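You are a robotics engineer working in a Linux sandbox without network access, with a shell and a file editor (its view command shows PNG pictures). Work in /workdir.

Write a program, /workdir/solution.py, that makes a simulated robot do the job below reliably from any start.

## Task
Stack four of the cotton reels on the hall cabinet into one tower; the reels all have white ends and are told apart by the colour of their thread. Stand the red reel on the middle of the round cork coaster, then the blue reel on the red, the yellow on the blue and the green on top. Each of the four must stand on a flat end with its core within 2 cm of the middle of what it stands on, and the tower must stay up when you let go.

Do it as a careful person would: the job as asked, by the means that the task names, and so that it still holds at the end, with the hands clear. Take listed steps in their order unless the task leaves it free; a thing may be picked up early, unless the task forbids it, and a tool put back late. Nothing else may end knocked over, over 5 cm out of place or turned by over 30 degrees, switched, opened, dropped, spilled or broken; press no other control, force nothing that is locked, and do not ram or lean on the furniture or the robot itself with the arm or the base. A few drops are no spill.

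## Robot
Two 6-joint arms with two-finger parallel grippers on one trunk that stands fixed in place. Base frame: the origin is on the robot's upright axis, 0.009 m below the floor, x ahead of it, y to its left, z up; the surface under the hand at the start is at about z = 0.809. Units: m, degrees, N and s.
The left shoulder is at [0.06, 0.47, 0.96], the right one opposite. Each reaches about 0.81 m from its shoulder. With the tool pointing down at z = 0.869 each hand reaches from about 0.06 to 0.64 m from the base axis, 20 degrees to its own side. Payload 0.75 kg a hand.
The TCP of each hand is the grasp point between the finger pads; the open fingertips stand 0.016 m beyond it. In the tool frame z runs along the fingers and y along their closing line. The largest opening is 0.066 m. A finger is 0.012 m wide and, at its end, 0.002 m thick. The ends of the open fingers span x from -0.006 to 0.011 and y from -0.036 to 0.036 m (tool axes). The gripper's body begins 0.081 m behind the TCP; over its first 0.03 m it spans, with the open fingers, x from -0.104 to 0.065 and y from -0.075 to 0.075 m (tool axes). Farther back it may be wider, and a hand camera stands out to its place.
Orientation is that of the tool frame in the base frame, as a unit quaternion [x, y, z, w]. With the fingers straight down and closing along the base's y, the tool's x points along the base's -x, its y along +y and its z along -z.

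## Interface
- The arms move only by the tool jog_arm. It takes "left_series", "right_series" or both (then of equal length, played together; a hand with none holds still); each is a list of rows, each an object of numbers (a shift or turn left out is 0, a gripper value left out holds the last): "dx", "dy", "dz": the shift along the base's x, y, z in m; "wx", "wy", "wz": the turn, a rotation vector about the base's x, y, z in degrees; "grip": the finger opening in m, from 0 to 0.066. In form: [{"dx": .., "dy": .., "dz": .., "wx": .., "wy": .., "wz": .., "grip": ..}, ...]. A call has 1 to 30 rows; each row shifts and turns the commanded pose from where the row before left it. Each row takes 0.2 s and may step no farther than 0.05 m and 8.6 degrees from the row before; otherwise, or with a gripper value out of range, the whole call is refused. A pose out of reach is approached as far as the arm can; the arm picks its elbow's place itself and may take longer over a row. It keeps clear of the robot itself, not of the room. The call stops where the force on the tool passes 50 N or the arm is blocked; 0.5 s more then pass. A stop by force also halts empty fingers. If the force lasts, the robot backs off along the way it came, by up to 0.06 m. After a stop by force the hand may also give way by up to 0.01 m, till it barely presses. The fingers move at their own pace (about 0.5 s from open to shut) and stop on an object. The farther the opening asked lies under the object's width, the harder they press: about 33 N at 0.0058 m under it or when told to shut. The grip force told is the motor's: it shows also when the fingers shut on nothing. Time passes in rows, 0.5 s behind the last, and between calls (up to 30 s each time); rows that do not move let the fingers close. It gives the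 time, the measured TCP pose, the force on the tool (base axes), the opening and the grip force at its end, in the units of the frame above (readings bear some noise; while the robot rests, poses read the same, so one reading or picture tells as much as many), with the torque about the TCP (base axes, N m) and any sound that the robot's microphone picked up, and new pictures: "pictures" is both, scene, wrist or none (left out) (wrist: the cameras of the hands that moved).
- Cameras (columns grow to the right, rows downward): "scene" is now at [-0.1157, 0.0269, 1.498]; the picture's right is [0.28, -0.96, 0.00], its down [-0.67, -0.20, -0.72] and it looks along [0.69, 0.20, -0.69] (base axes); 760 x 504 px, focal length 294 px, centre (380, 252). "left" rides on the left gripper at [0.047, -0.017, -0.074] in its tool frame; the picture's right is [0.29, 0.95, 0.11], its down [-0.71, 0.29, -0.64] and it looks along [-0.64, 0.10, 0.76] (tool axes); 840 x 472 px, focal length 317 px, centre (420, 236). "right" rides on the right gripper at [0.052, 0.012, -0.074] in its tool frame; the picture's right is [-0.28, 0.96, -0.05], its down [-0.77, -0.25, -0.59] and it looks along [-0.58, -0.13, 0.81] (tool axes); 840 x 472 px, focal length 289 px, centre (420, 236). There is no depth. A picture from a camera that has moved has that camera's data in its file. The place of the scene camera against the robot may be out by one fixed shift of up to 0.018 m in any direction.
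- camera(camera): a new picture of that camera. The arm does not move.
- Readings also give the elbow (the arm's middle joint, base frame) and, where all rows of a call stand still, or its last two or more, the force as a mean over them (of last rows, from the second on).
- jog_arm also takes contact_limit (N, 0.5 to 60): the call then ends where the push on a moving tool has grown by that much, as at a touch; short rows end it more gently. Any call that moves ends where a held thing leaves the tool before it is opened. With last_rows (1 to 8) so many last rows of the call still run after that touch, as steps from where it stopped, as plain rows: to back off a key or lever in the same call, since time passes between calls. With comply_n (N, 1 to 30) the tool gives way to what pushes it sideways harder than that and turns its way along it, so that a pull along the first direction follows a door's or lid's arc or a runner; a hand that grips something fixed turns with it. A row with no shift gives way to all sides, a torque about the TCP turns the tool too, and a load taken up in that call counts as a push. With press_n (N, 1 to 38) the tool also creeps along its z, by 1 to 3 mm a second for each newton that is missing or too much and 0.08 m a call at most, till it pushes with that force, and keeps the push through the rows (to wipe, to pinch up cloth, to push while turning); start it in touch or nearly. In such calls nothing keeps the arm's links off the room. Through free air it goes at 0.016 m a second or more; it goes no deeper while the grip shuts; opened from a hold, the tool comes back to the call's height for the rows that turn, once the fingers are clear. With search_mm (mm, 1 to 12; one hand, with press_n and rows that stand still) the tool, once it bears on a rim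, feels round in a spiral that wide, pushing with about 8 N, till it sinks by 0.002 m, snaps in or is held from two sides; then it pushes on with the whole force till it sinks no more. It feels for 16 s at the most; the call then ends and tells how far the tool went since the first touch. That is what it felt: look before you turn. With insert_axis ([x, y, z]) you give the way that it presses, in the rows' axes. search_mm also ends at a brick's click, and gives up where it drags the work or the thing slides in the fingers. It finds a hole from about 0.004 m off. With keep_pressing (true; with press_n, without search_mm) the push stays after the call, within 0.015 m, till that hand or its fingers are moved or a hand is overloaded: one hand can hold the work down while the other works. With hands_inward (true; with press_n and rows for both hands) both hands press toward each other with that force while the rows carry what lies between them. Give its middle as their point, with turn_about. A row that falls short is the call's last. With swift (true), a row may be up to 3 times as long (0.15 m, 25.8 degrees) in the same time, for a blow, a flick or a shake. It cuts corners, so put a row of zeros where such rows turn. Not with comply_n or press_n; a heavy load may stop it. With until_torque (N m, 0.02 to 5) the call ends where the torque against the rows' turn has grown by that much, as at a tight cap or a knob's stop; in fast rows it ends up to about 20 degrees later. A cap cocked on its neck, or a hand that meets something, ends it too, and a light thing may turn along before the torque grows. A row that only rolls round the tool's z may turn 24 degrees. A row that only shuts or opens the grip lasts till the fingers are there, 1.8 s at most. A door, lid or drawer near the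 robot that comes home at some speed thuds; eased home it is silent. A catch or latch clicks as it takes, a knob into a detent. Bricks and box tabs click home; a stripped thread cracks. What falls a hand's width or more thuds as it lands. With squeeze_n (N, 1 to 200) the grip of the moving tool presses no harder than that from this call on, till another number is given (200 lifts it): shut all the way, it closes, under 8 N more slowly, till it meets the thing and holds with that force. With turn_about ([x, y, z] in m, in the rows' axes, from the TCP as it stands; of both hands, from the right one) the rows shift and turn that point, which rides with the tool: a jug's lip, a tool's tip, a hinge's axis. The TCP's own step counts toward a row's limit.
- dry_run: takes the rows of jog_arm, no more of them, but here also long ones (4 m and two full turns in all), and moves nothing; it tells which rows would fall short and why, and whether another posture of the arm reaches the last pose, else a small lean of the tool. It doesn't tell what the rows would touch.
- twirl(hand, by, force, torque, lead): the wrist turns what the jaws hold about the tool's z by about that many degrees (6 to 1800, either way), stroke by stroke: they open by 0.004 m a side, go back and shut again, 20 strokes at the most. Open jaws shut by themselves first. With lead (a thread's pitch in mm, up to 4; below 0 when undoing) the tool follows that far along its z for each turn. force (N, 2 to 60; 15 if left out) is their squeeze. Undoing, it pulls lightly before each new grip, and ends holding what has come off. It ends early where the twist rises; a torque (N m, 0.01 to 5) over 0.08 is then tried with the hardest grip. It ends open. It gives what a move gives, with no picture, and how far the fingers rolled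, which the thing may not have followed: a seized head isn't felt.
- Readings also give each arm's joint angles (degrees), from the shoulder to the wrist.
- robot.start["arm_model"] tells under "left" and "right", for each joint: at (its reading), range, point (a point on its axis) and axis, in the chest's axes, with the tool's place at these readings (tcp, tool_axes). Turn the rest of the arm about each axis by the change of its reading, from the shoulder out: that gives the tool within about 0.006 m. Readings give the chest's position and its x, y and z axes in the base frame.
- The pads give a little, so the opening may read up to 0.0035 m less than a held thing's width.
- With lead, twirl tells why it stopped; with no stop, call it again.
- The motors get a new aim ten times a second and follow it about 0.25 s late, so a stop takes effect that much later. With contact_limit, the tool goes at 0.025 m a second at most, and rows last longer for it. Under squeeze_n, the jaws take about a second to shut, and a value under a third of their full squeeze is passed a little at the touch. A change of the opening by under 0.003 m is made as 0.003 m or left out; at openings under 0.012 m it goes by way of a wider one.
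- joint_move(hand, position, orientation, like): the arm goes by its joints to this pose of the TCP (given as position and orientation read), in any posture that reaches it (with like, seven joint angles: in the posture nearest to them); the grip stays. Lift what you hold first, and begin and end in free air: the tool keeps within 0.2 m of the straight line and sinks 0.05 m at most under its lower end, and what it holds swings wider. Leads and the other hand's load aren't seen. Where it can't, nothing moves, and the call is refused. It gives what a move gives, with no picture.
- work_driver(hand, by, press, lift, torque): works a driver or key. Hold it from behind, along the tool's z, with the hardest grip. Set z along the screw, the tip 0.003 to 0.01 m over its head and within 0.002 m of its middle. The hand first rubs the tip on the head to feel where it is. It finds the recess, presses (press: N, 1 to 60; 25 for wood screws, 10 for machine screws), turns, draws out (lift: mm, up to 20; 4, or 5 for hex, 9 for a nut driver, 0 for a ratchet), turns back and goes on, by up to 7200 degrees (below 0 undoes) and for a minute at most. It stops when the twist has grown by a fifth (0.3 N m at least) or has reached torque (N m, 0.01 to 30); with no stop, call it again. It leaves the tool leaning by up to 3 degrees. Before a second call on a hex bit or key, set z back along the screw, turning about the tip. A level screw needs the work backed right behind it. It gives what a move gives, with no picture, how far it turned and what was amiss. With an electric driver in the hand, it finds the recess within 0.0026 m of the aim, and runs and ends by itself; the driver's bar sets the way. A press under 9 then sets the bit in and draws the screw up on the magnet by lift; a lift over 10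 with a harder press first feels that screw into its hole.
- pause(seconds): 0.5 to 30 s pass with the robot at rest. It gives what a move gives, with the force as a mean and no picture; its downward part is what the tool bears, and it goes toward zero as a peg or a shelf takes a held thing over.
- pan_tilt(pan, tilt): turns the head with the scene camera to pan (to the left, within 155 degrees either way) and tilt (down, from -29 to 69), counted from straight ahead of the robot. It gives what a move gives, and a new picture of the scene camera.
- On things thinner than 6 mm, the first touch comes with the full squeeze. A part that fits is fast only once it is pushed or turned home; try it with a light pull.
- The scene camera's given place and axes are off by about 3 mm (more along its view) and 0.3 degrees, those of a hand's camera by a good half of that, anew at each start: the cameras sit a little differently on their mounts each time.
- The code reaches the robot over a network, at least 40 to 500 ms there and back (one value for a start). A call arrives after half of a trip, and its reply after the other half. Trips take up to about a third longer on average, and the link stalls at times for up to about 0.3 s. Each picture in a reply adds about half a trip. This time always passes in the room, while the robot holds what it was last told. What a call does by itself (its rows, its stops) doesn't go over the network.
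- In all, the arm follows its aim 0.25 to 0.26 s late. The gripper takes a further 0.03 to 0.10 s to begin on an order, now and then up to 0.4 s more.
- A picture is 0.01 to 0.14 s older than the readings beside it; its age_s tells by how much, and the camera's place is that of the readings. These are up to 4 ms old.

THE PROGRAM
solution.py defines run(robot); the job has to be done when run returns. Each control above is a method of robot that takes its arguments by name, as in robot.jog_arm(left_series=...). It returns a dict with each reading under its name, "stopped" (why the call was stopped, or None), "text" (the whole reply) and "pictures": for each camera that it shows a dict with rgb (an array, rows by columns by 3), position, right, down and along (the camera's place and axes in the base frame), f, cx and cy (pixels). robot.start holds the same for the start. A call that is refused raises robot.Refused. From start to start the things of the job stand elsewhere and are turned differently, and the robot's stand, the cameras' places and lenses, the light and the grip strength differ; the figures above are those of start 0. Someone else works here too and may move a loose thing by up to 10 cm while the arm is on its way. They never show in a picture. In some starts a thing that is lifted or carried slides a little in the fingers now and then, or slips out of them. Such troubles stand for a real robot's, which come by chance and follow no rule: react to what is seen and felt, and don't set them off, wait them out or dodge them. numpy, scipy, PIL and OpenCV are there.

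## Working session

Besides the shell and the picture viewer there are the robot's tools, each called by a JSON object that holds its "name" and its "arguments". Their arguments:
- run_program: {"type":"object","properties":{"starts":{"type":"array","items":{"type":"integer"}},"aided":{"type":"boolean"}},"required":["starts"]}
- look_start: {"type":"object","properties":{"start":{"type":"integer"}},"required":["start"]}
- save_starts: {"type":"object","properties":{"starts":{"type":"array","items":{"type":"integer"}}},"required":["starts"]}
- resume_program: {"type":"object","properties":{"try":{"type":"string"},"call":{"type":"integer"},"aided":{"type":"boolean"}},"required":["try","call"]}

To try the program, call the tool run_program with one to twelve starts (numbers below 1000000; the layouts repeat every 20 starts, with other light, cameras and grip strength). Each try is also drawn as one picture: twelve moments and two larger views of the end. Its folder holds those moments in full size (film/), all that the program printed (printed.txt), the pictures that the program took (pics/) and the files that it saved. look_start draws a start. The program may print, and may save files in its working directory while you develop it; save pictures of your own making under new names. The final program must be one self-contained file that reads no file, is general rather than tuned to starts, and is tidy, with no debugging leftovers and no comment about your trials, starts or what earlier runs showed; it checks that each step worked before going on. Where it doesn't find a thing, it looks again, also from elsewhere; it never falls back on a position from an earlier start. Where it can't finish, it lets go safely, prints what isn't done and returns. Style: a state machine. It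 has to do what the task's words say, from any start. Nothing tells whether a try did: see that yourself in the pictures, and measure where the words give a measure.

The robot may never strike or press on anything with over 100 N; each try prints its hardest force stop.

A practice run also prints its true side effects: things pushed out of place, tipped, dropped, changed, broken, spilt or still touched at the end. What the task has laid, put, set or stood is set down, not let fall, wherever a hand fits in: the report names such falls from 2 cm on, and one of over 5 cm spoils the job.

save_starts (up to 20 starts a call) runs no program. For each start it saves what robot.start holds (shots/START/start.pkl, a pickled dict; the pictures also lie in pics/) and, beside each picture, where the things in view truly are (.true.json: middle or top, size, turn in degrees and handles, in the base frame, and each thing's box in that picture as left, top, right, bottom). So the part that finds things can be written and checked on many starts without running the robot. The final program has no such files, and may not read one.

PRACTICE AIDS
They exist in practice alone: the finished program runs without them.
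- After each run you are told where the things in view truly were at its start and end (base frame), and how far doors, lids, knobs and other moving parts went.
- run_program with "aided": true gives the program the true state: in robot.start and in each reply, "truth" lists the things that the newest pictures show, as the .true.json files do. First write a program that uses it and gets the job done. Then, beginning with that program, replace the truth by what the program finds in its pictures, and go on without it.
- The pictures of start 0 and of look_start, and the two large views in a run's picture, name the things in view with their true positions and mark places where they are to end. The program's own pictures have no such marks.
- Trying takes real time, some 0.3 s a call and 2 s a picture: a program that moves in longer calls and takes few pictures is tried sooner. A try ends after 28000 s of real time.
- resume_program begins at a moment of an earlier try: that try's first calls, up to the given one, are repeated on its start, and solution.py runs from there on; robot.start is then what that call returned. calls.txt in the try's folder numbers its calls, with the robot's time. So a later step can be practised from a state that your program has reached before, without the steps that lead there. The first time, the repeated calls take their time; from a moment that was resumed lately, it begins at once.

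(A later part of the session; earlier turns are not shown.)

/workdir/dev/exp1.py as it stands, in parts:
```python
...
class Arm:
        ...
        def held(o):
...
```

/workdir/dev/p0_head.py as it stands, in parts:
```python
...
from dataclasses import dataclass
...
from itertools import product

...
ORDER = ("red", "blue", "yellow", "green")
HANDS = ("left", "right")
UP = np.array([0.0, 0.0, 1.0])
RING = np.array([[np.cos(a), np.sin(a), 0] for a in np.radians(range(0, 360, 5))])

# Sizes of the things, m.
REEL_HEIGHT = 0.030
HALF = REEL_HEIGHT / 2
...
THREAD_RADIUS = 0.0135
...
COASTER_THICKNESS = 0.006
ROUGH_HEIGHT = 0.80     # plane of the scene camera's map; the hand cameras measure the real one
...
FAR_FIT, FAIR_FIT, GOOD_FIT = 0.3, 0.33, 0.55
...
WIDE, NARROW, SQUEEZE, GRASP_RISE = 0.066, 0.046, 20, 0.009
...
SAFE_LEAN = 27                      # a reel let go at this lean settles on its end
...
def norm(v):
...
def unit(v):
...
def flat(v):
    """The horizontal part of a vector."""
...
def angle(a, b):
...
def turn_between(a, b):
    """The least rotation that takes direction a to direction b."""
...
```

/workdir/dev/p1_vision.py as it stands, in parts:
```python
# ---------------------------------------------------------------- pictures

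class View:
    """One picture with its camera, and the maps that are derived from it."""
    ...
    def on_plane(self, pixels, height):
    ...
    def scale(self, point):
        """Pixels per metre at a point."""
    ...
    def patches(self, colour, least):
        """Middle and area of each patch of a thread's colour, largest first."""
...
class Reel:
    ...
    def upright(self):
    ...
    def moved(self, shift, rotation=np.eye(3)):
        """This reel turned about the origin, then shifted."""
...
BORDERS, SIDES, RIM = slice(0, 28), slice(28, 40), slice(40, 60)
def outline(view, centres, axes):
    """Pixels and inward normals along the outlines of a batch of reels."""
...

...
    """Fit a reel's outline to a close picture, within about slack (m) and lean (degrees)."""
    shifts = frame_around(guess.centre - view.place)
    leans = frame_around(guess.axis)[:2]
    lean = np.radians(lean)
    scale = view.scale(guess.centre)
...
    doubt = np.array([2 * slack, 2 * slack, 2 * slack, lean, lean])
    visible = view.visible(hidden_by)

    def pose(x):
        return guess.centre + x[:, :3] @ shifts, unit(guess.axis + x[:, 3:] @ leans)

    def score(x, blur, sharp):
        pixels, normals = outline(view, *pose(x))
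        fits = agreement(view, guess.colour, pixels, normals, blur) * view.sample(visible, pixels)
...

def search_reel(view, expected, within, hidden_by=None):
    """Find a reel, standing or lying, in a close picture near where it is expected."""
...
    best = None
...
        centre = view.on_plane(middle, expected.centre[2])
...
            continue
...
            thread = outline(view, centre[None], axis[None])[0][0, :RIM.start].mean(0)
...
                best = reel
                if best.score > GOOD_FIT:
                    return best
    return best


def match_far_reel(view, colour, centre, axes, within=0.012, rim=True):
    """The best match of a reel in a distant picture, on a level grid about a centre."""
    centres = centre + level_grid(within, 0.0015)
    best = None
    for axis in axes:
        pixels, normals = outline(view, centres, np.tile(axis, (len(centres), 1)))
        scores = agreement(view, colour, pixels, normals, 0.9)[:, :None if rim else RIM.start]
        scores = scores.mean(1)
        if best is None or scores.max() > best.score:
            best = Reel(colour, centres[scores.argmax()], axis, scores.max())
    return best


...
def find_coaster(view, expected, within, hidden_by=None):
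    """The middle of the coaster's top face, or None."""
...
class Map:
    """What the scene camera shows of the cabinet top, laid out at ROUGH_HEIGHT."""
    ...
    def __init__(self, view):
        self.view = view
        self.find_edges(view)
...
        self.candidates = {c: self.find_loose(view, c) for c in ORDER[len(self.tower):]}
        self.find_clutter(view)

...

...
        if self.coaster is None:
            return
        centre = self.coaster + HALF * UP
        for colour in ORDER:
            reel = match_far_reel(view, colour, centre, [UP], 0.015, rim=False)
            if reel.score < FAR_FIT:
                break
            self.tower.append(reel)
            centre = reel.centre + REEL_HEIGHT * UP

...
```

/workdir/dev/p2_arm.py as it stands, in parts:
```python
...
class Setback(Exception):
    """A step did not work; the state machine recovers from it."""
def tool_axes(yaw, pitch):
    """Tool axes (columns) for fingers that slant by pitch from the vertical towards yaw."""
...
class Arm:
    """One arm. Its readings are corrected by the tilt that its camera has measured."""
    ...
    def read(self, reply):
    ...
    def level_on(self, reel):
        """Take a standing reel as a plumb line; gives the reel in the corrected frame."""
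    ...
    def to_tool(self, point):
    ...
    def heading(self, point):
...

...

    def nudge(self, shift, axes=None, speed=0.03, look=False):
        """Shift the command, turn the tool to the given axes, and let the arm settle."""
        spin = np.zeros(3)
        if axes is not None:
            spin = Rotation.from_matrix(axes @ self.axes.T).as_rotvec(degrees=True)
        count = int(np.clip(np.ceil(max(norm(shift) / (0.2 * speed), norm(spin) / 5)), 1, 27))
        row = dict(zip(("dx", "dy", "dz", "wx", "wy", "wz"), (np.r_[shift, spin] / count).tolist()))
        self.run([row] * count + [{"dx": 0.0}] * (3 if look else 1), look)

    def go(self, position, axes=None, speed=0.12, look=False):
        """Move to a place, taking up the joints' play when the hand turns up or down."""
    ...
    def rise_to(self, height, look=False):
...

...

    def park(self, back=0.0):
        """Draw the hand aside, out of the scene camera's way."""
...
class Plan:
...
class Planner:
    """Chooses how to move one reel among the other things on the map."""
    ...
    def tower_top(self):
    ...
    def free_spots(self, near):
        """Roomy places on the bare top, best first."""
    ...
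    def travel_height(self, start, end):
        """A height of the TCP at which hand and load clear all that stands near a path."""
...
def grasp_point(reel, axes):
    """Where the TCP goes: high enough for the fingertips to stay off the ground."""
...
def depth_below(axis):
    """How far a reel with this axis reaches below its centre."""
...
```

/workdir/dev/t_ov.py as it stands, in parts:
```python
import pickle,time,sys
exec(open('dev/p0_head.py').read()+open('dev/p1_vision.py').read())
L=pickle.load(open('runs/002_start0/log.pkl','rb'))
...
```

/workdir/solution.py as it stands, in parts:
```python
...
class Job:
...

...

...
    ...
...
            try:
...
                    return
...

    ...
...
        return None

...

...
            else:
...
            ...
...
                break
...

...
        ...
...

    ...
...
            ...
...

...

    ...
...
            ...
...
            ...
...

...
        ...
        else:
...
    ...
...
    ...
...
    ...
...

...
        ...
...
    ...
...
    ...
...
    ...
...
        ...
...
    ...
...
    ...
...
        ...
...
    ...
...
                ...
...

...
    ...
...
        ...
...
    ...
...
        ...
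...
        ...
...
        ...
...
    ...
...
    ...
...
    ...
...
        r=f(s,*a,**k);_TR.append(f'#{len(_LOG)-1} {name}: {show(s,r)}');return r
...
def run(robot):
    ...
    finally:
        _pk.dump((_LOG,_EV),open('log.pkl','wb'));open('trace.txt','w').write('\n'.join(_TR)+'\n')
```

```bash
cd /workdir; python - <<'E'
s=open('dev/p1_vision.py').read()
s=s.replace('''def fit_reel(view, guess, slack, lean, hidden_by=None):''','''def fit_reel(view, guess, slack, lean, hidden_by=None, keep_distance=False):''')
s=s.replace('''    depth = norm(guess.centre - view.place) / REEL_HEIGHT
''','''    depth = 0 if keep_distance else norm(guess.centre - view.place) / REEL_HEIGHT
''')
a=s.index('def search_reel(');b=s.index('def match_far_reel(')
s=s[:a]+'''def search_reel(view, expected, within, hidden_by=None):
    """Find a reel, standing or lying, in a close picture near where it is expected."""
    attitudes = [(expected.axis, 6), (UP, 6)] + [(axis, 15) for axis in RING[:len(RING) // 2:6]]
    best = None
    for middle, area in view.patches(expected.colour, 40)[:8]:
        centre = view.on_plane(middle, expected.centre[2])
        share = area / (2 * THREAD_RADIUS * view.scale(centre)) ** 2
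        if norm(centre - expected.centre) > within + 0.03 or not 0.08 < share < 4:
            continue
        for axis, lean in attitudes:
            thread = outline(view, centre[None], axis[None])[0][0, :RIM.start].mean(0)
            reel = Reel(expected.colour, view.on_plane(2 * middle - thread, centre[2]), axis)
            for slack in (0.008, 0.003):
                reel = fit_reel(view, reel, slack, lean, hidden_by)
            near = norm(reel.centre - expected.centre) < within
            if near and reel.score > (best.score if best else FAIR_FIT):
                best = reel
                if best.score > GOOD_FIT:
                    return best
    return best


'''+s[b:]
ring='''RING = np.array([[np.cos(a), np.sin(a), 0] for a in np.radians(range(0, 360, 5))])
'''
s=s.replace(ring+'\n\n','')
s=s.replace('''        self.find_tower(view)
''','''        self.find_tower(view, find_coaster(view, self.MIDDLE + COASTER_THICKNESS * UP, 0.35))
''').replace('''    def find_tower(self, view):
        """The coaster and the reels that stand on it in the right order."""
        self.coaster = find_coaster(view, self.MIDDLE + COASTER_THICKNESS * UP, 0.35)
        self.tower = []
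''','''    def find_tower(self, view, coaster):
        """The reels that stand on the coaster in the right order."""
        self.coaster, self.tower = coaster, []
''')
open('dev/p1_vision.py','w').write(s)
s=open('dev/p0_head.py').read()
s=s.replace('UP = np.array([0.0, 0.0, 1.0])\n','UP = np.array([0.0, 0.0, 1.0])\n'+ring)
s=s.replace('from itertools','from enum import Enum, auto\nfrom itertools')
open('dev/p0_head.py','w').write(s)
E
cat > dev/p3_job.py <<'E'
# ---------------------------------------------------------------- the state machine

class State(Enum):
    SURVEY = auto()     # map the top with the scene camera, choose the next reel
    SEARCH = auto()     # something is missing: look from elsewhere
    PLAN = auto()       # choose the hand, the grasp and the goal
    SIGHT = auto()      # find the reel with the hand camera
    GRASP = auto()      # close in on it and shut the fingers
    LIFT = auto()
    CARRY = auto()      # bring it over its goal and find that with the hand camera
    REFIND = auto()     # the goal is not where it was: map again, reel in hand
    STACK = auto()      # lower it by sight onto the coaster or the tower
    PUT_DOWN = auto()   # or lower it onto a free spot
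    RELEASE = auto()
    CHECK = auto()      # see that it stands as it should
    RECOVER = auto()
    GIVE_UP = auto()
    DONE = auto()


class Job:
    """Each state is a method of the same name that returns the next state."""

    # Head pan and tilt, and how much farther the hands draw back, for repeated surveys.
    LOOKS = ((0, 48, 0.0), (12, 54, 0.06), (-12, 42, 0.03))
    MAX_SETBACKS, MAX_PLANS = 20, 45

    def __init__(self, robot):
        self.robot = robot
        self.arms = [Arm(robot, side) for side in HANDS]
        self.arm = self.arms[0]
        self.stacked = 0        # reels that were set on the tower and seen to stand there
        self.setbacks = self.plans = self.looks = self.refinds = 0
        self.doubted = []       # reels of the map that a hand camera did not confirm
        self.map = self.planner = self.move = self.drop = None
        self.loose = {}         # colour: reel on the map
        self.reel = None        # the reel being moved, on the map
        self.seen = None        # the same reel as the hand camera last saw it
        self.held = None        # the same reel in the tool frame
        self.held_up = None     # the direction in the tool frame that was up at the grasp
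        self.rest = None        # the point on which it is to rest, in the arm's frame

    def run(self):
        state = State.SURVEY
        while state is not State.DONE:
            try:
                state = getattr(self, state.name.lower())()
            except (Setback, self.robot.Refused) as trouble:
                print(f"{state.name}: {trouble}")
                self.setbacks += 1
                if state is State.GIVE_UP:
                    return
                state = State.RECOVER if self.setbacks < self.MAX_SETBACKS + 3 else State.GIVE_UP

    # ---- looking and deciding

    def survey(self):
        pan, tilt, back = self.LOOKS[self.looks]
        for arm in sorted(self.arms, key=lambda a: a is not self.arm):
            arm.park(back)
        self.draw_map(pan, tilt)
        if len(self.map.tower) < self.stacked or self.missing():
            return State.SEARCH
        return self.choose_reel()

    def draw_map(self, pan, tilt):
        picture = self.robot.pan_tilt(pan=pan, tilt=tilt)["pictures"]["scene"]
        self.map = Map(View(picture, far=True))
        self.loose = {}
        for colour, candidates in self.map.candidates.items():
            likely = [reel for reel in candidates if self.doubts_about(reel) < 2]
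            if likely:
                self.loose[colour] = likely[0]

    def doubts_about(self, reel):
        return sum(r.colour == reel.colour and norm(r.centre - reel.centre) < 0.012
                   for r in self.doubted)

    def missing(self):
        """The name of a thing that is needed now but is not on the map."""
        if self.map.coaster is None:
            return "coaster"
        count = len(self.map.tower)
        if count <= self.stacked and count < len(ORDER) and ORDER[count] not in self.loose:
            return ORDER[count]
        return None

    def search(self):
        self.looks = (self.looks + 1) % len(self.LOOKS)
        if self.looks:
            return State.SURVEY
        for arm in self.arms:
            if self.missing():
                self.sweep(arm)
        if self.missing():
            print(f"Could not find: {self.missing()}")
            return State.GIVE_UP
        return self.choose_reel()

    def sweep(self, arm):
        """Pass a hand camera over the top until nothing is missing."""
        self.arm = arm
        for x, across in ((0.3, 0.75), (0.22, 0.45), (0.36, 0.45), (0.36, 0.15), (0.22, 0.15)):
            place = np.array([x, across * arm.shoulder[1], ROUGH_HEIGHT + 0.21])
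            arm.go(place, tool_axes(0.7 * arm.heading(place), 20), look=True)
            if self.missing() == "coaster":
                coaster = find_coaster(arm.view, Map.MIDDLE + arm.offset, 0.3)
                if coaster is not None:
                    level = ROUGH_HEIGHT + COASTER_THICKNESS
                    self.map.find_tower(self.map.view, flat(coaster - arm.offset) + level * UP)
            else:
                anywhere = Reel(self.missing(), Map.MIDDLE + HALF * UP + arm.offset, UP)
                reel = search_reel(arm.view, anywhere, 0.6)
                if reel is not None and reel.score > GOOD_FIT:
                    self.loose[reel.colour] = reel.moved(-arm.offset)
            if not self.missing():
                break
        arm.park()

    def choose_reel(self):
        """The next reel in the order, unless another one is in its way."""
        self.looks = 0
        tower = self.map.tower
        self.stacked = min(self.stacked, len(tower))
        if self.stacked == len(ORDER):
            print("Done: the tower stands on the coaster, " + ", ".join(ORDER) + ".")
            return State.DONE
        in_the_way = [reel for reel in self.loose.values()
                      if norm(flat(reel.centre - self.map.coaster)) < 0.04]
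        if len(tower) > self.stacked:
            self.reel = tower[-1]
        elif in_the_way and not tower:
            self.reel = in_the_way[-1]
        else:
            self.reel = self.loose[ORDER[self.stacked]]
        return State.PLAN

    def make_planner(self):
        reels = self.map.tower + list(self.loose.values())
        others = [reel for reel in reels if reel.colour != self.reel.colour]
        self.planner = Planner(self.map, self.reel, others, self.stacked)

    def plan(self):
        self.plans += 1
        if self.setbacks >= self.MAX_SETBACKS or self.plans > self.MAX_PLANS:
            return State.GIVE_UP
        self.make_planner()
        self.move = self.planner.plan(self.arms, self.reel.colour == ORDER[self.stacked])
        if self.move is None:
            self.doubted.append(self.reel)
            raise Setback(f"no clear way to move the {self.reel.colour} reel")
        if self.move.arm is not self.arm:
            self.arm.park()
            self.arm = self.move.arm
        return State.SIGHT

    def travel(self, position, axes):
        """Go over whatever is in the way, come down to a pose and take a picture there."""
        arm = self.arm
        height = self.planner.travel_height(arm.position - arm.offset, position - arm.offset)
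        height = max(height + (arm.offset[2] if arm.calibrated else 0.02), position[2] + 0.012)
        if norm(flat(position - arm.position)) > 0.02 or angle(arm.axes[:, 1], axes[:, 1]) > 8:
            arm.rise_to(height)
            arm.go(flat(position) + height * UP, axes, speed=0.15 if self.held is None else 0.1)
        arm.go(position, axes, speed=0.06, look=True)

    # ---- picking up

    def sight(self):
        arm, grasp = self.arm, self.move.grasp
        if abs(arm.opening - grasp.opening) > 0.004:
            arm.grip(grasp.opening)
        expected = self.reel.moved(arm.offset)
        for lookout in ([0.02, 0, -0.11], [0.07, 0, -0.17]):
            self.travel(grasp.position + arm.offset + grasp.axes @ lookout, grasp.axes)
            seen = search_reel(arm.view, expected, 0.12)
            if seen is not None:
                break
        else:
            self.doubted.append(self.reel)
            raise Setback(f"the {self.reel.colour} reel is not where the map has it")
        self.seen = arm.level_on(seen)
        drift = self.seen.centre - expected.centre
        if norm(drift) < (0.02 if arm.calibrated else 0.05):
            arm.offset, arm.calibrated = arm.offset + drift, True
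        elif not self.doubts_about(self.reel):
            self.doubted.append(self.reel)
            raise Setback(f"the {self.reel.colour} reel has moved")
        turned = abs(self.seen.axis @ self.reel.axis) < np.cos(np.radians(10))
        self.reel = self.seen.moved(-arm.offset)
        return State.PLAN if turned or norm(drift) > 0.012 else State.GRASP

    def grasp(self):
        arm, axes = self.arm, self.move.grasp.axes
        for back in (0.055, 0.025, 0.008):
            axes = self.squared_up(axes)
            miss = grasp_point(self.seen, axes) - back * axes[:, 2] - arm.position
            arm.go(arm.position + miss, axes if back > 0.01 else None, speed=0.05, look=True)
            self.see_standing(level=back > 0.04)
        for attempt in range(5):
            miss = grasp_point(self.seen, axes) - arm.position
            if norm(flat(miss)) < 0.002 + 0.0007 * attempt and -0.002 < miss[2] < 0.004:
                break
            arm.nudge(miss, look=True)
            self.see_standing()
        else:
            raise Setback(f"the fingers did not come round the {self.reel.colour} reel")
        self.held = self.seen.moved(-arm.position).moved(0, arm.axes.T)
        self.held_up, self.refinds = UP @ arm.axes, 0
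        arm.grip(0.0)
        self.check_grip()
        return State.LIFT

    def squared_up(self, axes):
        """Turn a grasp so that it closes straight across or along a lying reel."""
        if self.seen.upright:
            return axes
        along = unit(flat(self.seen.axis))
        across = np.cross(UP, along)
        nearest = max((along, across, -along, -across), key=lambda line: line @ axes[:, 1])
        return turn_between(axes[:, 1], nearest) @ axes

    def see_standing(self, level=False):
        """Follow the reel that the hand is closing in on."""
        view = self.arm.view
        if abs(unit(self.seen.centre - view.place) @ self.seen.axis) > 0.93:
            return      # seen end on, it shows no thread
        reel = fit_reel(view, self.seen, 0.004, 2 if self.seen.upright else 5)
        if reel.score < max(FAIR_FIT, 0.6 * self.seen.score):
            reel = search_reel(view, self.seen, 0.012)
        if reel is None or norm(reel.centre - self.seen.centre) > 0.012:
            raise Setback(f"the {self.reel.colour} reel has moved")
        self.seen = self.arm.level_on(reel) if level else reel

    def holds(self):
        return 1.4 * THREAD_RADIUS < self.arm.opening < 1.3 * REEL_HEIGHT

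    def check_grip(self):
        if not self.holds():
            raise Setback(f"the {self.reel.colour} reel is not in the fingers")

    def see_held(self):
        """Measure anew how the reel sits in the fingers, for it may have slid."""
        self.check_grip()
        arm = self.arm
        guess = self.held.moved(arm.position, arm.axes)
        reel = fit_reel(arm.view, guess, 0.002, 3)
        if reel.score < max(0.9 * guess.score, FAIR_FIT) or angle(reel.axis, guess.axis) > 2:
            tries = [fit_reel(arm.view, fit_reel(arm.view, guess, slack, 15), 0.002, 6)
                     for slack in (0.003, 0.005, 0.008)]
            reel = max([reel] + tries, key=lambda r: r.score)
        if reel.score < 0.75 * FAIR_FIT:
            raise Setback(f"the {reel.colour} reel cannot be made out in the fingers")
        self.held = reel.moved(-arm.position).moved(0, arm.axes.T)
        self.seen = reel

    def lift(self):
        self.arm.rise_to(self.arm.position[2] + 0.045, look=True)
        self.see_held()
        return State.CARRY

    # ---- setting down

    def held_top(self):
        """The direction in the tool frame that is to point up when the reel is set down."""
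        return self.held.axis if self.move.stand else self.held_up

    def over_rest(self, gap, axes):
        """The place of the TCP at which the held reel hangs this far over its rest."""
        height = gap + depth_below(axes @ self.held.axis)
        return self.rest + height * UP - axes @ self.held.centre

    def righted(self, axes):
        """The tool axes nearest to these at which the held reel is upright."""
        axis = axes @ self.held.axis
        return turn_between(axis * np.sign(axis[2]), UP) @ axes

    def carry(self):
        arm, move = self.arm, self.move
        self.drop = self.planner.release(arm, self.held.centre, self.held_top(), move.goal,
                                         0 if move.to_tower else SAFE_LEAN + 5)
        if self.drop is None:
            raise Setback(f"the {self.reel.colour} reel sits badly in the fingers")
        self.rest = move.goal + arm.offset
        if not move.to_tower:
            self.travel(self.over_rest(0.03, self.drop.axes), self.drop.axes)
            return State.PUT_DOWN
        axes = self.righted(self.drop.axes)
        self.travel(self.over_rest(0.008, axes) - 0.05 * axes[:, 2], axes)
        self.see_held()
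        if self.stacked:
            support = search_reel(arm.view, self.support(), 0.025, self.seen)
            if support is None or angle(support.axis, UP) > 12:
                return State.REFIND
            self.rest = arm.level_on(support).centre + HALF * UP
        elif not self.see_rest(0.025):
            return State.REFIND
        return State.STACK

    def support(self):
        return Reel(ORDER[self.stacked - 1], self.rest - HALF * UP, UP)

    def see_rest(self, within, top_shows=True):
        """Find the coaster or the tower's top again; False if it is not there."""
        view = self.arm.view
        if self.stacked:
            support = fit_reel(view, self.support(), 0.003, 0.3, self.seen, not top_shows)
            rest = support.centre + HALF * UP if support.score > 0.75 * FAIR_FIT else None
        else:
            rest = find_coaster(view, self.rest, within, self.seen)
        if rest is None or norm(rest - self.rest) > within:
            return False
        self.rest = rest
        return True

    def refind(self):
        arm, old_goal = self.arm, self.move.goal
        self.refinds += 1
        if self.refinds > 3:
            raise Setback("the hand camera does not find the place for the reel")
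        away = unit(flat(arm.shoulder - old_goal)) * (0.14 + 0.06 * self.refinds)
        height = self.planner.travel_height(old_goal, old_goal + away)
        self.travel(flat(old_goal + away) + height * UP + arm.offset, arm.axes)
        clutter = self.planner.ground
        self.draw_map(*self.LOOKS[self.refinds - 1][:2])
        self.map.clutter = clutter      # the new picture has the arm in it
        if self.map.coaster is None or len(self.map.tower) < self.stacked:
            return State.REFIND
        self.make_planner()
        self.move.goal = self.planner.tower_top()
        return State.CARRY

    def stack(self):
        arm = self.arm
        for attempt in range(4):
            axes = self.righted(arm.axes)
            if attempt:
                arm.rise_to(self.over_rest(0.04, axes)[2])
            arm.go(self.over_rest(0.022, axes), axes, speed=0.04, look=True)
            for step in range(10):
                self.see_held()
                if not self.see_rest(0.012, top_shows=step == 0):
                    return State.REFIND
                miss = self.over_rest(0, arm.axes) - arm.position
                gap, aside = -miss[2], norm(flat(miss))
                if angle(self.righted(arm.axes)[:, 2], arm.axes[:, 2]) > 5 + attempt:
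                    break
                if gap < 0.0045 and aside < 0.0015 + 0.0002 * step + 0.0005 * attempt:
                    self.touch_down(gap, 0.001 if self.stacked else 0.003)
                    if self.sits_well():
                        return State.RELEASE
                    break
                if gap < 0.001:
                    break
                sink = min(0.55 * gap, gap - 0.003 - 0.5 * aside)
                arm.nudge(flat(miss) - max(sink, 0.0005 if gap > 0.003 else 0) * UP, look=True)
        raise Setback(f"the {self.reel.colour} reel could not be lined up")

    def touch_down(self, gap, doubt):
        """Lower by a gap that is known within some doubt; stop where the hand is borne."""
        arm, start, asked = self.arm, self.arm.position[2], 0.0
        step = max(gap - doubt, 0.001)
        while step > 0.0004:
            arm.nudge(-step * UP, speed=0.012)
            asked += step
            sunk = start - arm.position[2]
            if asked - sunk > (0.003 if sunk > gap - 2 * doubt else 0.009):
                return
            step = min(gap + doubt - sunk, 0.002)

    def sits_well(self):
        self.arm.look()
        self.see_held()
        if not self.see_rest(0.012, top_shows=False):
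            return False
        miss = self.over_rest(0, self.arm.axes) - self.arm.position
        return norm(flat(miss)) < (0.004 if self.stacked else 0.008) and miss[2] > -0.004

    def put_down(self):
        self.see_held()
        self.arm.go(self.over_rest(0.012, self.arm.axes), speed=0.04)
        self.touch_down(self.arm.position[2] - self.over_rest(0, self.arm.axes)[2], 0.009)
        return State.RELEASE

    def release(self):
        arm = self.arm
        arm.grip(REEL_HEIGHT + 0.008)
        self.held = None
        arm.grip(self.drop.opening)
        if arm.opening < REEL_HEIGHT + 0.008:
            raise Setback("the fingers did not open")
        arm.rise_to(arm.position[2] + 0.03)
        return State.CHECK if self.move.to_tower else State.SURVEY

    def check(self):
        arm, colour = self.arm, self.reel.colour
        expected = Reel(colour, self.rest + HALF * UP, UP)
        arm.go(expected.centre + arm.axes @ [0.005, 0, -0.085], speed=0.08, look=True)
        self.seen = search_reel(arm.view, expected, 0.02)
        if self.seen is None or angle(self.seen.axis, UP) > 9:
            raise Setback(f"the {colour} reel does not stand where it was set")
        self.seen = arm.level_on(self.seen)
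        foot = self.rest = self.seen.centre - HALF * UP
        if not self.see_rest(0.015, top_shows=False):
            raise Setback(f"what is under the {colour} reel cannot be made out")
        sight = self.rest - arm.view.place
        aside = norm(arm.view.place + sight * (foot - arm.view.place)[2] / sight[2] - foot)
        if aside > (0.007 if self.stacked else 0.012):
            raise Setback(f"the {colour} reel stands {1000 * aside:.0f} mm off the middle")
        print(f"The {colour} reel stands, {1000 * aside:.1f} mm from the middle.")
        self.stacked += 1
        return State.SURVEY

    # ---- when things go wrong

    def recover(self):
        """Get clear. A reel that is still in the fingers goes down on a free spot."""
        arm = self.arm
        arm.look()
        if self.held is None or not self.holds():
            self.held = None
            if arm.opening > REEL_HEIGHT:
                arm.grip(max(arm.opening, NARROW + 0.008))
            arm.rise_to(arm.position[2] + 0.03)
            return State.SURVEY
        if self.setbacks <= self.MAX_SETBACKS:
            spots = self.planner.free_spots(arm.position - arm.offset)
            for stand, spot in product((True, False), spots):
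                self.move = Plan(arm, self.move.grasp, spot, False, stand)
                if self.planner.release(arm, self.held.centre, self.held_top(), spot, SAFE_LEAN):
                    return State.CARRY
        return State.GIVE_UP

    def give_up(self):
        print("Not done: not stacked are " + ", ".join(ORDER[self.stacked:]) + ".")
        arm = self.arm
        if self.held is not None and self.holds():      # back to where it came from
            axes = self.move.grasp.axes
            self.rest = self.reel.centre - depth_below(self.reel.axis) * UP + arm.offset
            self.travel(self.over_rest(0.012, axes), axes)
            self.touch_down(0.012, 0.009)
            arm.grip(self.move.grasp.opening)
        for arm in sorted(self.arms, key=lambda a: a is not self.arm):
            arm.park()
        return State.DONE


def run(robot):
    Job(robot).run()
E
python - <<'E'
s=open('/workdir/dev/p2_arm.py').read()
s=s.replace('''    def nudge(self''','''    def look(self):
        self.run([{"dx": 0.0}], look=True)

    def nudge(self''')
s=s.replace('''    def grip(self, opening, look=False):
        self.run([{"grip": float(opening)}, {"dx": 0.0}, {"dx": 0.0}], look, squeeze_n=SQUEEZE)''','''    def grip(self, opening):
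        self.run([{"grip": float(opening)}, {"dx": 0.0}, {"dx": 0.0}], squeeze_n=SQUEEZE)''')
open('/workdir/dev/p2_arm.py','w').write(s)
E
cat > dev/hook.py <<'E'


# ======== development recorder
import pickle as _pk, time as _tm, traceback as _tb
_LOG=[];_EV=[]
def _mm(v): return '['+' '.join('%.1f'%(1e3*x) for x in v)+']'
class _Rec:
    def __init__(s,r): s._r=r;s.start=r.start;s.Refused=r.Refused;s.keep('start',{},r.start)
    def keep(s,n,k,o):
        c={a:b for a,b in o.items() if a not in('pictures','text')}
        c['pictures']={m:{a:(b if a!='rgb' else cv2.imencode('.png',b)[1]) for a,b in p.items()} for m,p in (o.get('pictures') or {}).items()}
        _LOG.append((n,k,c))
    def __getattr__(s,n):
        def f(**k):
            o=getattr(s._r,n)(**k);s.keep(n,k,o);return o
        return f
def _true(p,name='cotton reel'):
    T=[t for t in _LOG[-1][2].get('truth') or [] if t['name']==name]
    if not T: return None
    return min(T,key=lambda t:norm(np.array(t['centre'])-p))
def _err(p,name='cotton reel'):
    t=_true(p,name)
    return '' if t is None else f' err {_mm(p-t["centre"])} tilt {t["tilt"]}'
def _wrap(name,show):
    f=getattr(Job,name)
    def g(s,*a,**k):
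        r=f(s,*a,**k);print(f'#{len(_LOG)-1} {name}:',show(s,r));return r
    setattr(Job,name,g)
def _rl(r): return f'{r.colour} {_mm(r.centre)} s{r.score:.2f} lean {angle(r.axis,UP):.1f}'
def _ps(a,p): return f'pitch {np.degrees(np.arctan2(-p.axes[2,0],-p.axes[2,2])):.0f} swivel {np.degrees(np.arctan2(-p.axes[0,1],p.axes[1,1]))-a.heading(p.position):.0f} open {p.opening} cost {p.cost:.1f}'
_wrap('draw_map',lambda s,r:f'coaster {None if s.map.coaster is None else _mm(s.map.coaster)} tower {[round(float(t.score),2) for t in s.map.tower]} '+'; '.join(_rl(x) for x in s.loose.values()))
_wrap('plan',lambda s,r:f'{r.name} {s.reel.colour} {s.arm.side} {_ps(s.arm,s.move.grasp)} tower {s.move.to_tower} stand {s.move.stand}')
_wrap('sight',lambda s,r:f'{r.name} {_rl(s.seen)} offset {_mm(s.arm.offset)} tilt {angle(s.arm.tilt[:,2],UP):.1f}'+_err(s.seen.centre))
_wrap('see_standing',lambda s,r:f'tool {_mm(s.arm.to_tool(s.seen.centre))} s{s.seen.score:.2f} lean {angle(s.seen.axis,UP):.1f} lead {1e3*s.arm.lead:.0f}'+_err(s.seen.centre))
_wrap('see_held',lambda s,r:f'tool {_mm(s.held.centre)} s{s.seen.score:.2f} lean {angle(s.seen.axis,UP):.1f} w {s.arm.opening} lead {1e3*s.arm.lead:.0f}'+_err(s.seen.centre))
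_wrap('see_rest',lambda s,r:f'{r} miss {_mm(s.rest+HALF*UP-s.seen.centre)}'+(_err(s.rest-HALF*UP) if s.stacked else _err(s.rest-.003*UP,'coaster')))
_wrap('carry',lambda s,r:f'{r.name} {_ps(s.arm,s.drop)} rest-goal {_mm(s.rest-s.move.goal-s.arm.offset)}')
_wrap('touch_down',lambda s,r:f'lead {1e3*s.arm.lead:.1f}')
for _n in('stack','refind','recover','search','grasp','release'): _wrap(_n,lambda s,r:r.name)
def _tap(name):
    f=globals()[name]
    def g(view,*a,**k):
        r=f(view,*a,**k);d=lambda x:vars(x).copy() if isinstance(x,Reel) else x
        _EV.append(dict(fn=name,by=_tb.extract_stack()[-2].name,call=len(_LOG)-1,place=view.place.copy(),axes=view.axes.copy(),a=[d(x) for x in a],k={n:d(x) for n,x in k.items()},r=d(r)));return r
    globals()[name]=g
for _n in('fit_reel','search_reel','find_coaster'): _tap(_n)
def run(robot):
    try: Job(_Rec(robot)).run()
    finally:
        _pk.dump((_LOG,_EV),open('log.pkl','wb'));print('.'*3000 if False else '',end='')
E
python - <<'E'
s=open('/workdir/dev/hook.py').read()
s=s.replace("print(f'#{len(_LOG)-1} {name}:',show(s,r))","_TR.append(f'#{len(_LOG)-1} {name}: {show(s,r)}')").replace("_LOG=[];_EV=[]","_LOG=[];_EV=[];_TR=[];_print=print\ndef print(*a): _TR.append(f'#{len(_LOG)-1} >> '+' '.join(map(str,a)));_print(*a)")
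s=s.replace(";print('.'*3000 if False else '',end='')",";open('trace.txt','w').write('\\n'.join(_TR)+'\\n')")
open('/workdir/dev/hook.py','w').write(s)
E
cat > dev/build.sh <<'E'
#!/bin/bash
# build.sh [dev]  -> solution.py from the parts; "dev" appends the recorder
cd /workdir; cat dev/p0_head.py dev/p1_vision.py dev/p2_arm.py dev/p3_job.py > solution.py
[ "$1" = dev ] && cat dev/hook.py >> solution.py
python -c "import solution"
E
chmod +x dev/build.sh; dev/build.sh dev
```

```text
(no output)
```

{"name": "run_program", "arguments": {"starts": [0,1], "aided": true}}

```text
start 0: the program ran to its end; ended at 258 s after 122 calls; force stops 0; side effects: none; picture: runs/004_start0/film.png
truly, at the start (base frame, m): cotton reel middle [0.319, -0.101, 0.824], turned -82.0 degrees; coaster middle [0.417, 0.074, 0.812], turned 86.0 degrees; cotton reel middle [0.373, -0.043, 0.824], turned 151.0 degrees; cotton reel middle [0.293, 0.155, 0.824], turned -167.0 degrees; cotton reel middle [0.52, 0.19, 0.824], turned -76.0 degrees; cotton reel middle [0.352, 0.298, 0.824], turned 86.0 degrees; key bowl middle [0.403, -0.278, 0.824], turned 83.0 degrees; meter key middle [0.41, 0.405, 0.818], turned 66.0 degrees; glue stick middle [0.553, 0.382, 0.857], turned 92.0 degrees; top hall cabinet drawer middle [0.361, 0.077, 0.644], slid to 0.0 (shut 0.0, open 0.208)
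truly, at the end (base frame, m): cotton reel middle [0.416, 0.072, 0.829], turned -95.0 degrees; coaster middle [0.417, 0.074, 0.811], turned 86.0 degrees; cotton reel middle [0.414, 0.073, 0.859], turned 162.0 degrees; cotton reel middle [0.416, 0.069, 0.889], turned -147.0 degrees; cotton reel middle [0.416, 0.07, 0.919], turned -62.0 degrees; cotton reel middle [0.352, 0.298, 0.824], turned 86.0 degrees; meter key middle [0.41, 0.405, 0.818], turned 66.0 degrees; key bowl middle [0.403, -0.278, 0.824], turned 83.0 degrees; room thermostat dial middle [0.531, -0.384, 1.339], turned to 60.0 degrees (shut 0.0, open 240.0); glue stick middle [0.553, 0.382, 0.857], turned 92.0 degrees
truly, parts that move: top hall cabinet drawer slides from 0 (shut) to 208 (open) mm: 0 at the start, 0 to 0 on the way, 0 at the end; room thermostat dial turns from 0 (shut) to 240 (open) degrees: 60 at the start, 60 to 60 on the way, 60 at the end; right hall cabinet door turns from 0 (shut) to 108 (open) degrees: 0 at the start, 0 to 0 on the way, 0 at the end; boiler gas lever turns from 0 (shut) to 90 (open) degrees: -0 at the start, -0 to -0 on the way, -0 at the end; middle hall cabinet drawer slides from 0 (shut) to 208 (open) mm: 0 at the start, 0 to 0 on the way, 0 at the end
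The red reel stands, 4.0 mm from the middle.
The blue reel stands, 0.9 mm from the middle.
The yellow reel stands, 5.1 mm from the middle.
The green reel stands, 1.2 mm from the middle.
Done: the tower stands on the coaster, red, blue, yellow, green.

start 1: the program ran to its end; ended at 398 s after 208 calls; force stops 0; side effects: none; picture: runs/004_start1/film.png
truly, at the start (base frame, m): cotton reel middle [0.272, -0.057, 0.812], turned -106.0 degrees; coaster middle [0.395, 0.087, 0.8], turned 93.0 degrees; cotton reel middle [0.466, 0.005, 0.812], turned -106.0 degrees; cotton reel middle [0.279, 0.213, 0.812], turned 137.0 degrees; cotton reel middle [0.423, 0.259, 0.812], turned 139.0 degrees; cotton reel middle [0.307, 0.303, 0.812], turned 93.0 degrees; key bowl middle [0.431, -0.223, 0.812], turned 76.0 degrees; meter key middle [0.352, 0.439, 0.806], turned 71.0 degrees; top hall cabinet drawer middle [0.34, 0.085, 0.633], slid to 0.0 (shut 0.0, open 0.208)
truly, at the end (base frame, m): cotton reel middle [0.397, 0.088, 0.818], turned -90.0 degrees; coaster middle [0.396, 0.087, 0.8], turned 93.0 degrees; cotton reel middle [0.396, 0.086, 0.848], turned -107.0 degrees; cotton reel middle [0.279, 0.213, 0.812], turned 137.0 degrees; cotton reel middle [0.423, 0.259, 0.812], turned 139.0 degrees; meter key middle [0.352, 0.439, 0.806], turned 71.0 degrees; cotton reel middle [0.307, 0.303, 0.812], turned 93.0 degrees; key bowl middle [0.431, -0.223, 0.812], turned 76.0 degrees; room thermostat dial middle [0.56, -0.355, 1.327], turned to 60.0 degrees (shut 0.0, open 240.0)
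truly, parts that move: top hall cabinet drawer slides from 0 (shut) to 208 (open) mm: 0 at the start, 0 to 0 on the way, 0 at the end; room thermostat dial turns from 0 (shut) to 240 (open) degrees: 60 at the start, 60 to 60 on the way, 60 at the end; right hall cabinet door turns from 0 (shut) to 108 (open) degrees: 0 at the start, 0 to 0 on the way, 0 at the end
thing outside); the commanded pose is now the measured one
SIGHT: the left arm was stopped: stopped in row 4 (left hand): the arm was blocked (upper arm on something outside); the commanded pose is now the measured one
SIGHT: the left arm was stopped: stopped in row 4 (left hand): the arm was blocked (upper arm on something outside); the commanded pose is now the measured one
SIGHT: the left arm was stopped: stopped in row 5 (left hand): the arm was blocked (upper arm on something outside); the commanded pose is now the measured one
SIGHT: the left arm was stopped: stopped in row 5 (left hand): the arm was blocked (upper arm on something outside); the commanded pose is now the measured one
SIGHT: the left arm was stopped: stopped in row 5 (left hand): the arm was blocked (upper arm on something outside); the commanded pose is now the measured one
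SIGHT: the left arm was stopped: stopped in row 4 (left hand): the arm was blocked (upper arm on something outside); the commanded pose is now the measured one
SIGHT: the left arm was stopped: stopped in row 5 (left hand): the arm was blocked (upper arm on something outside); the commanded pose is now the measured one
SIGHT: the left arm was stopped: stopped in row 5 (left hand): the arm was blocked (upper arm on something outside); the commanded pose is now the measured one
SIGHT: the left arm was stopped: stopped in row 4 (left hand): the arm was blocked (upper arm on something outside); the commanded pose is now the measured one
SIGHT: the left arm was stopped: stopped in row 4 (left hand): the arm was blocked (upper arm on something outside); the commanded pose is now the measured one
SIGHT: the left arm was stopped: stopped in row 5 (left hand): the arm was blocked (upper arm on something outside); the commanded pose is now the measured one
SIGHT: the left arm was stopped: stopped in row 5 (left hand): the arm was blocked (upper arm on something outside); the commanded pose is now the measured one
SIGHT: the left arm was stopped: stopped in row 4 (left hand): the arm was blocked (upper arm on something outside); the commanded pose is now the measured one
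SIGHT: the left arm was stopped: stopped in row 4 (left hand): the arm was blocked (upper arm on something outside); the commanded pose is now the measured one
SIGHT: the left arm was stopped: stopped in row 5 (left hand): the arm was blocked (upper arm on something outside); the commanded pose is now the measured one
Not done: not stacked are yellow, green.
```

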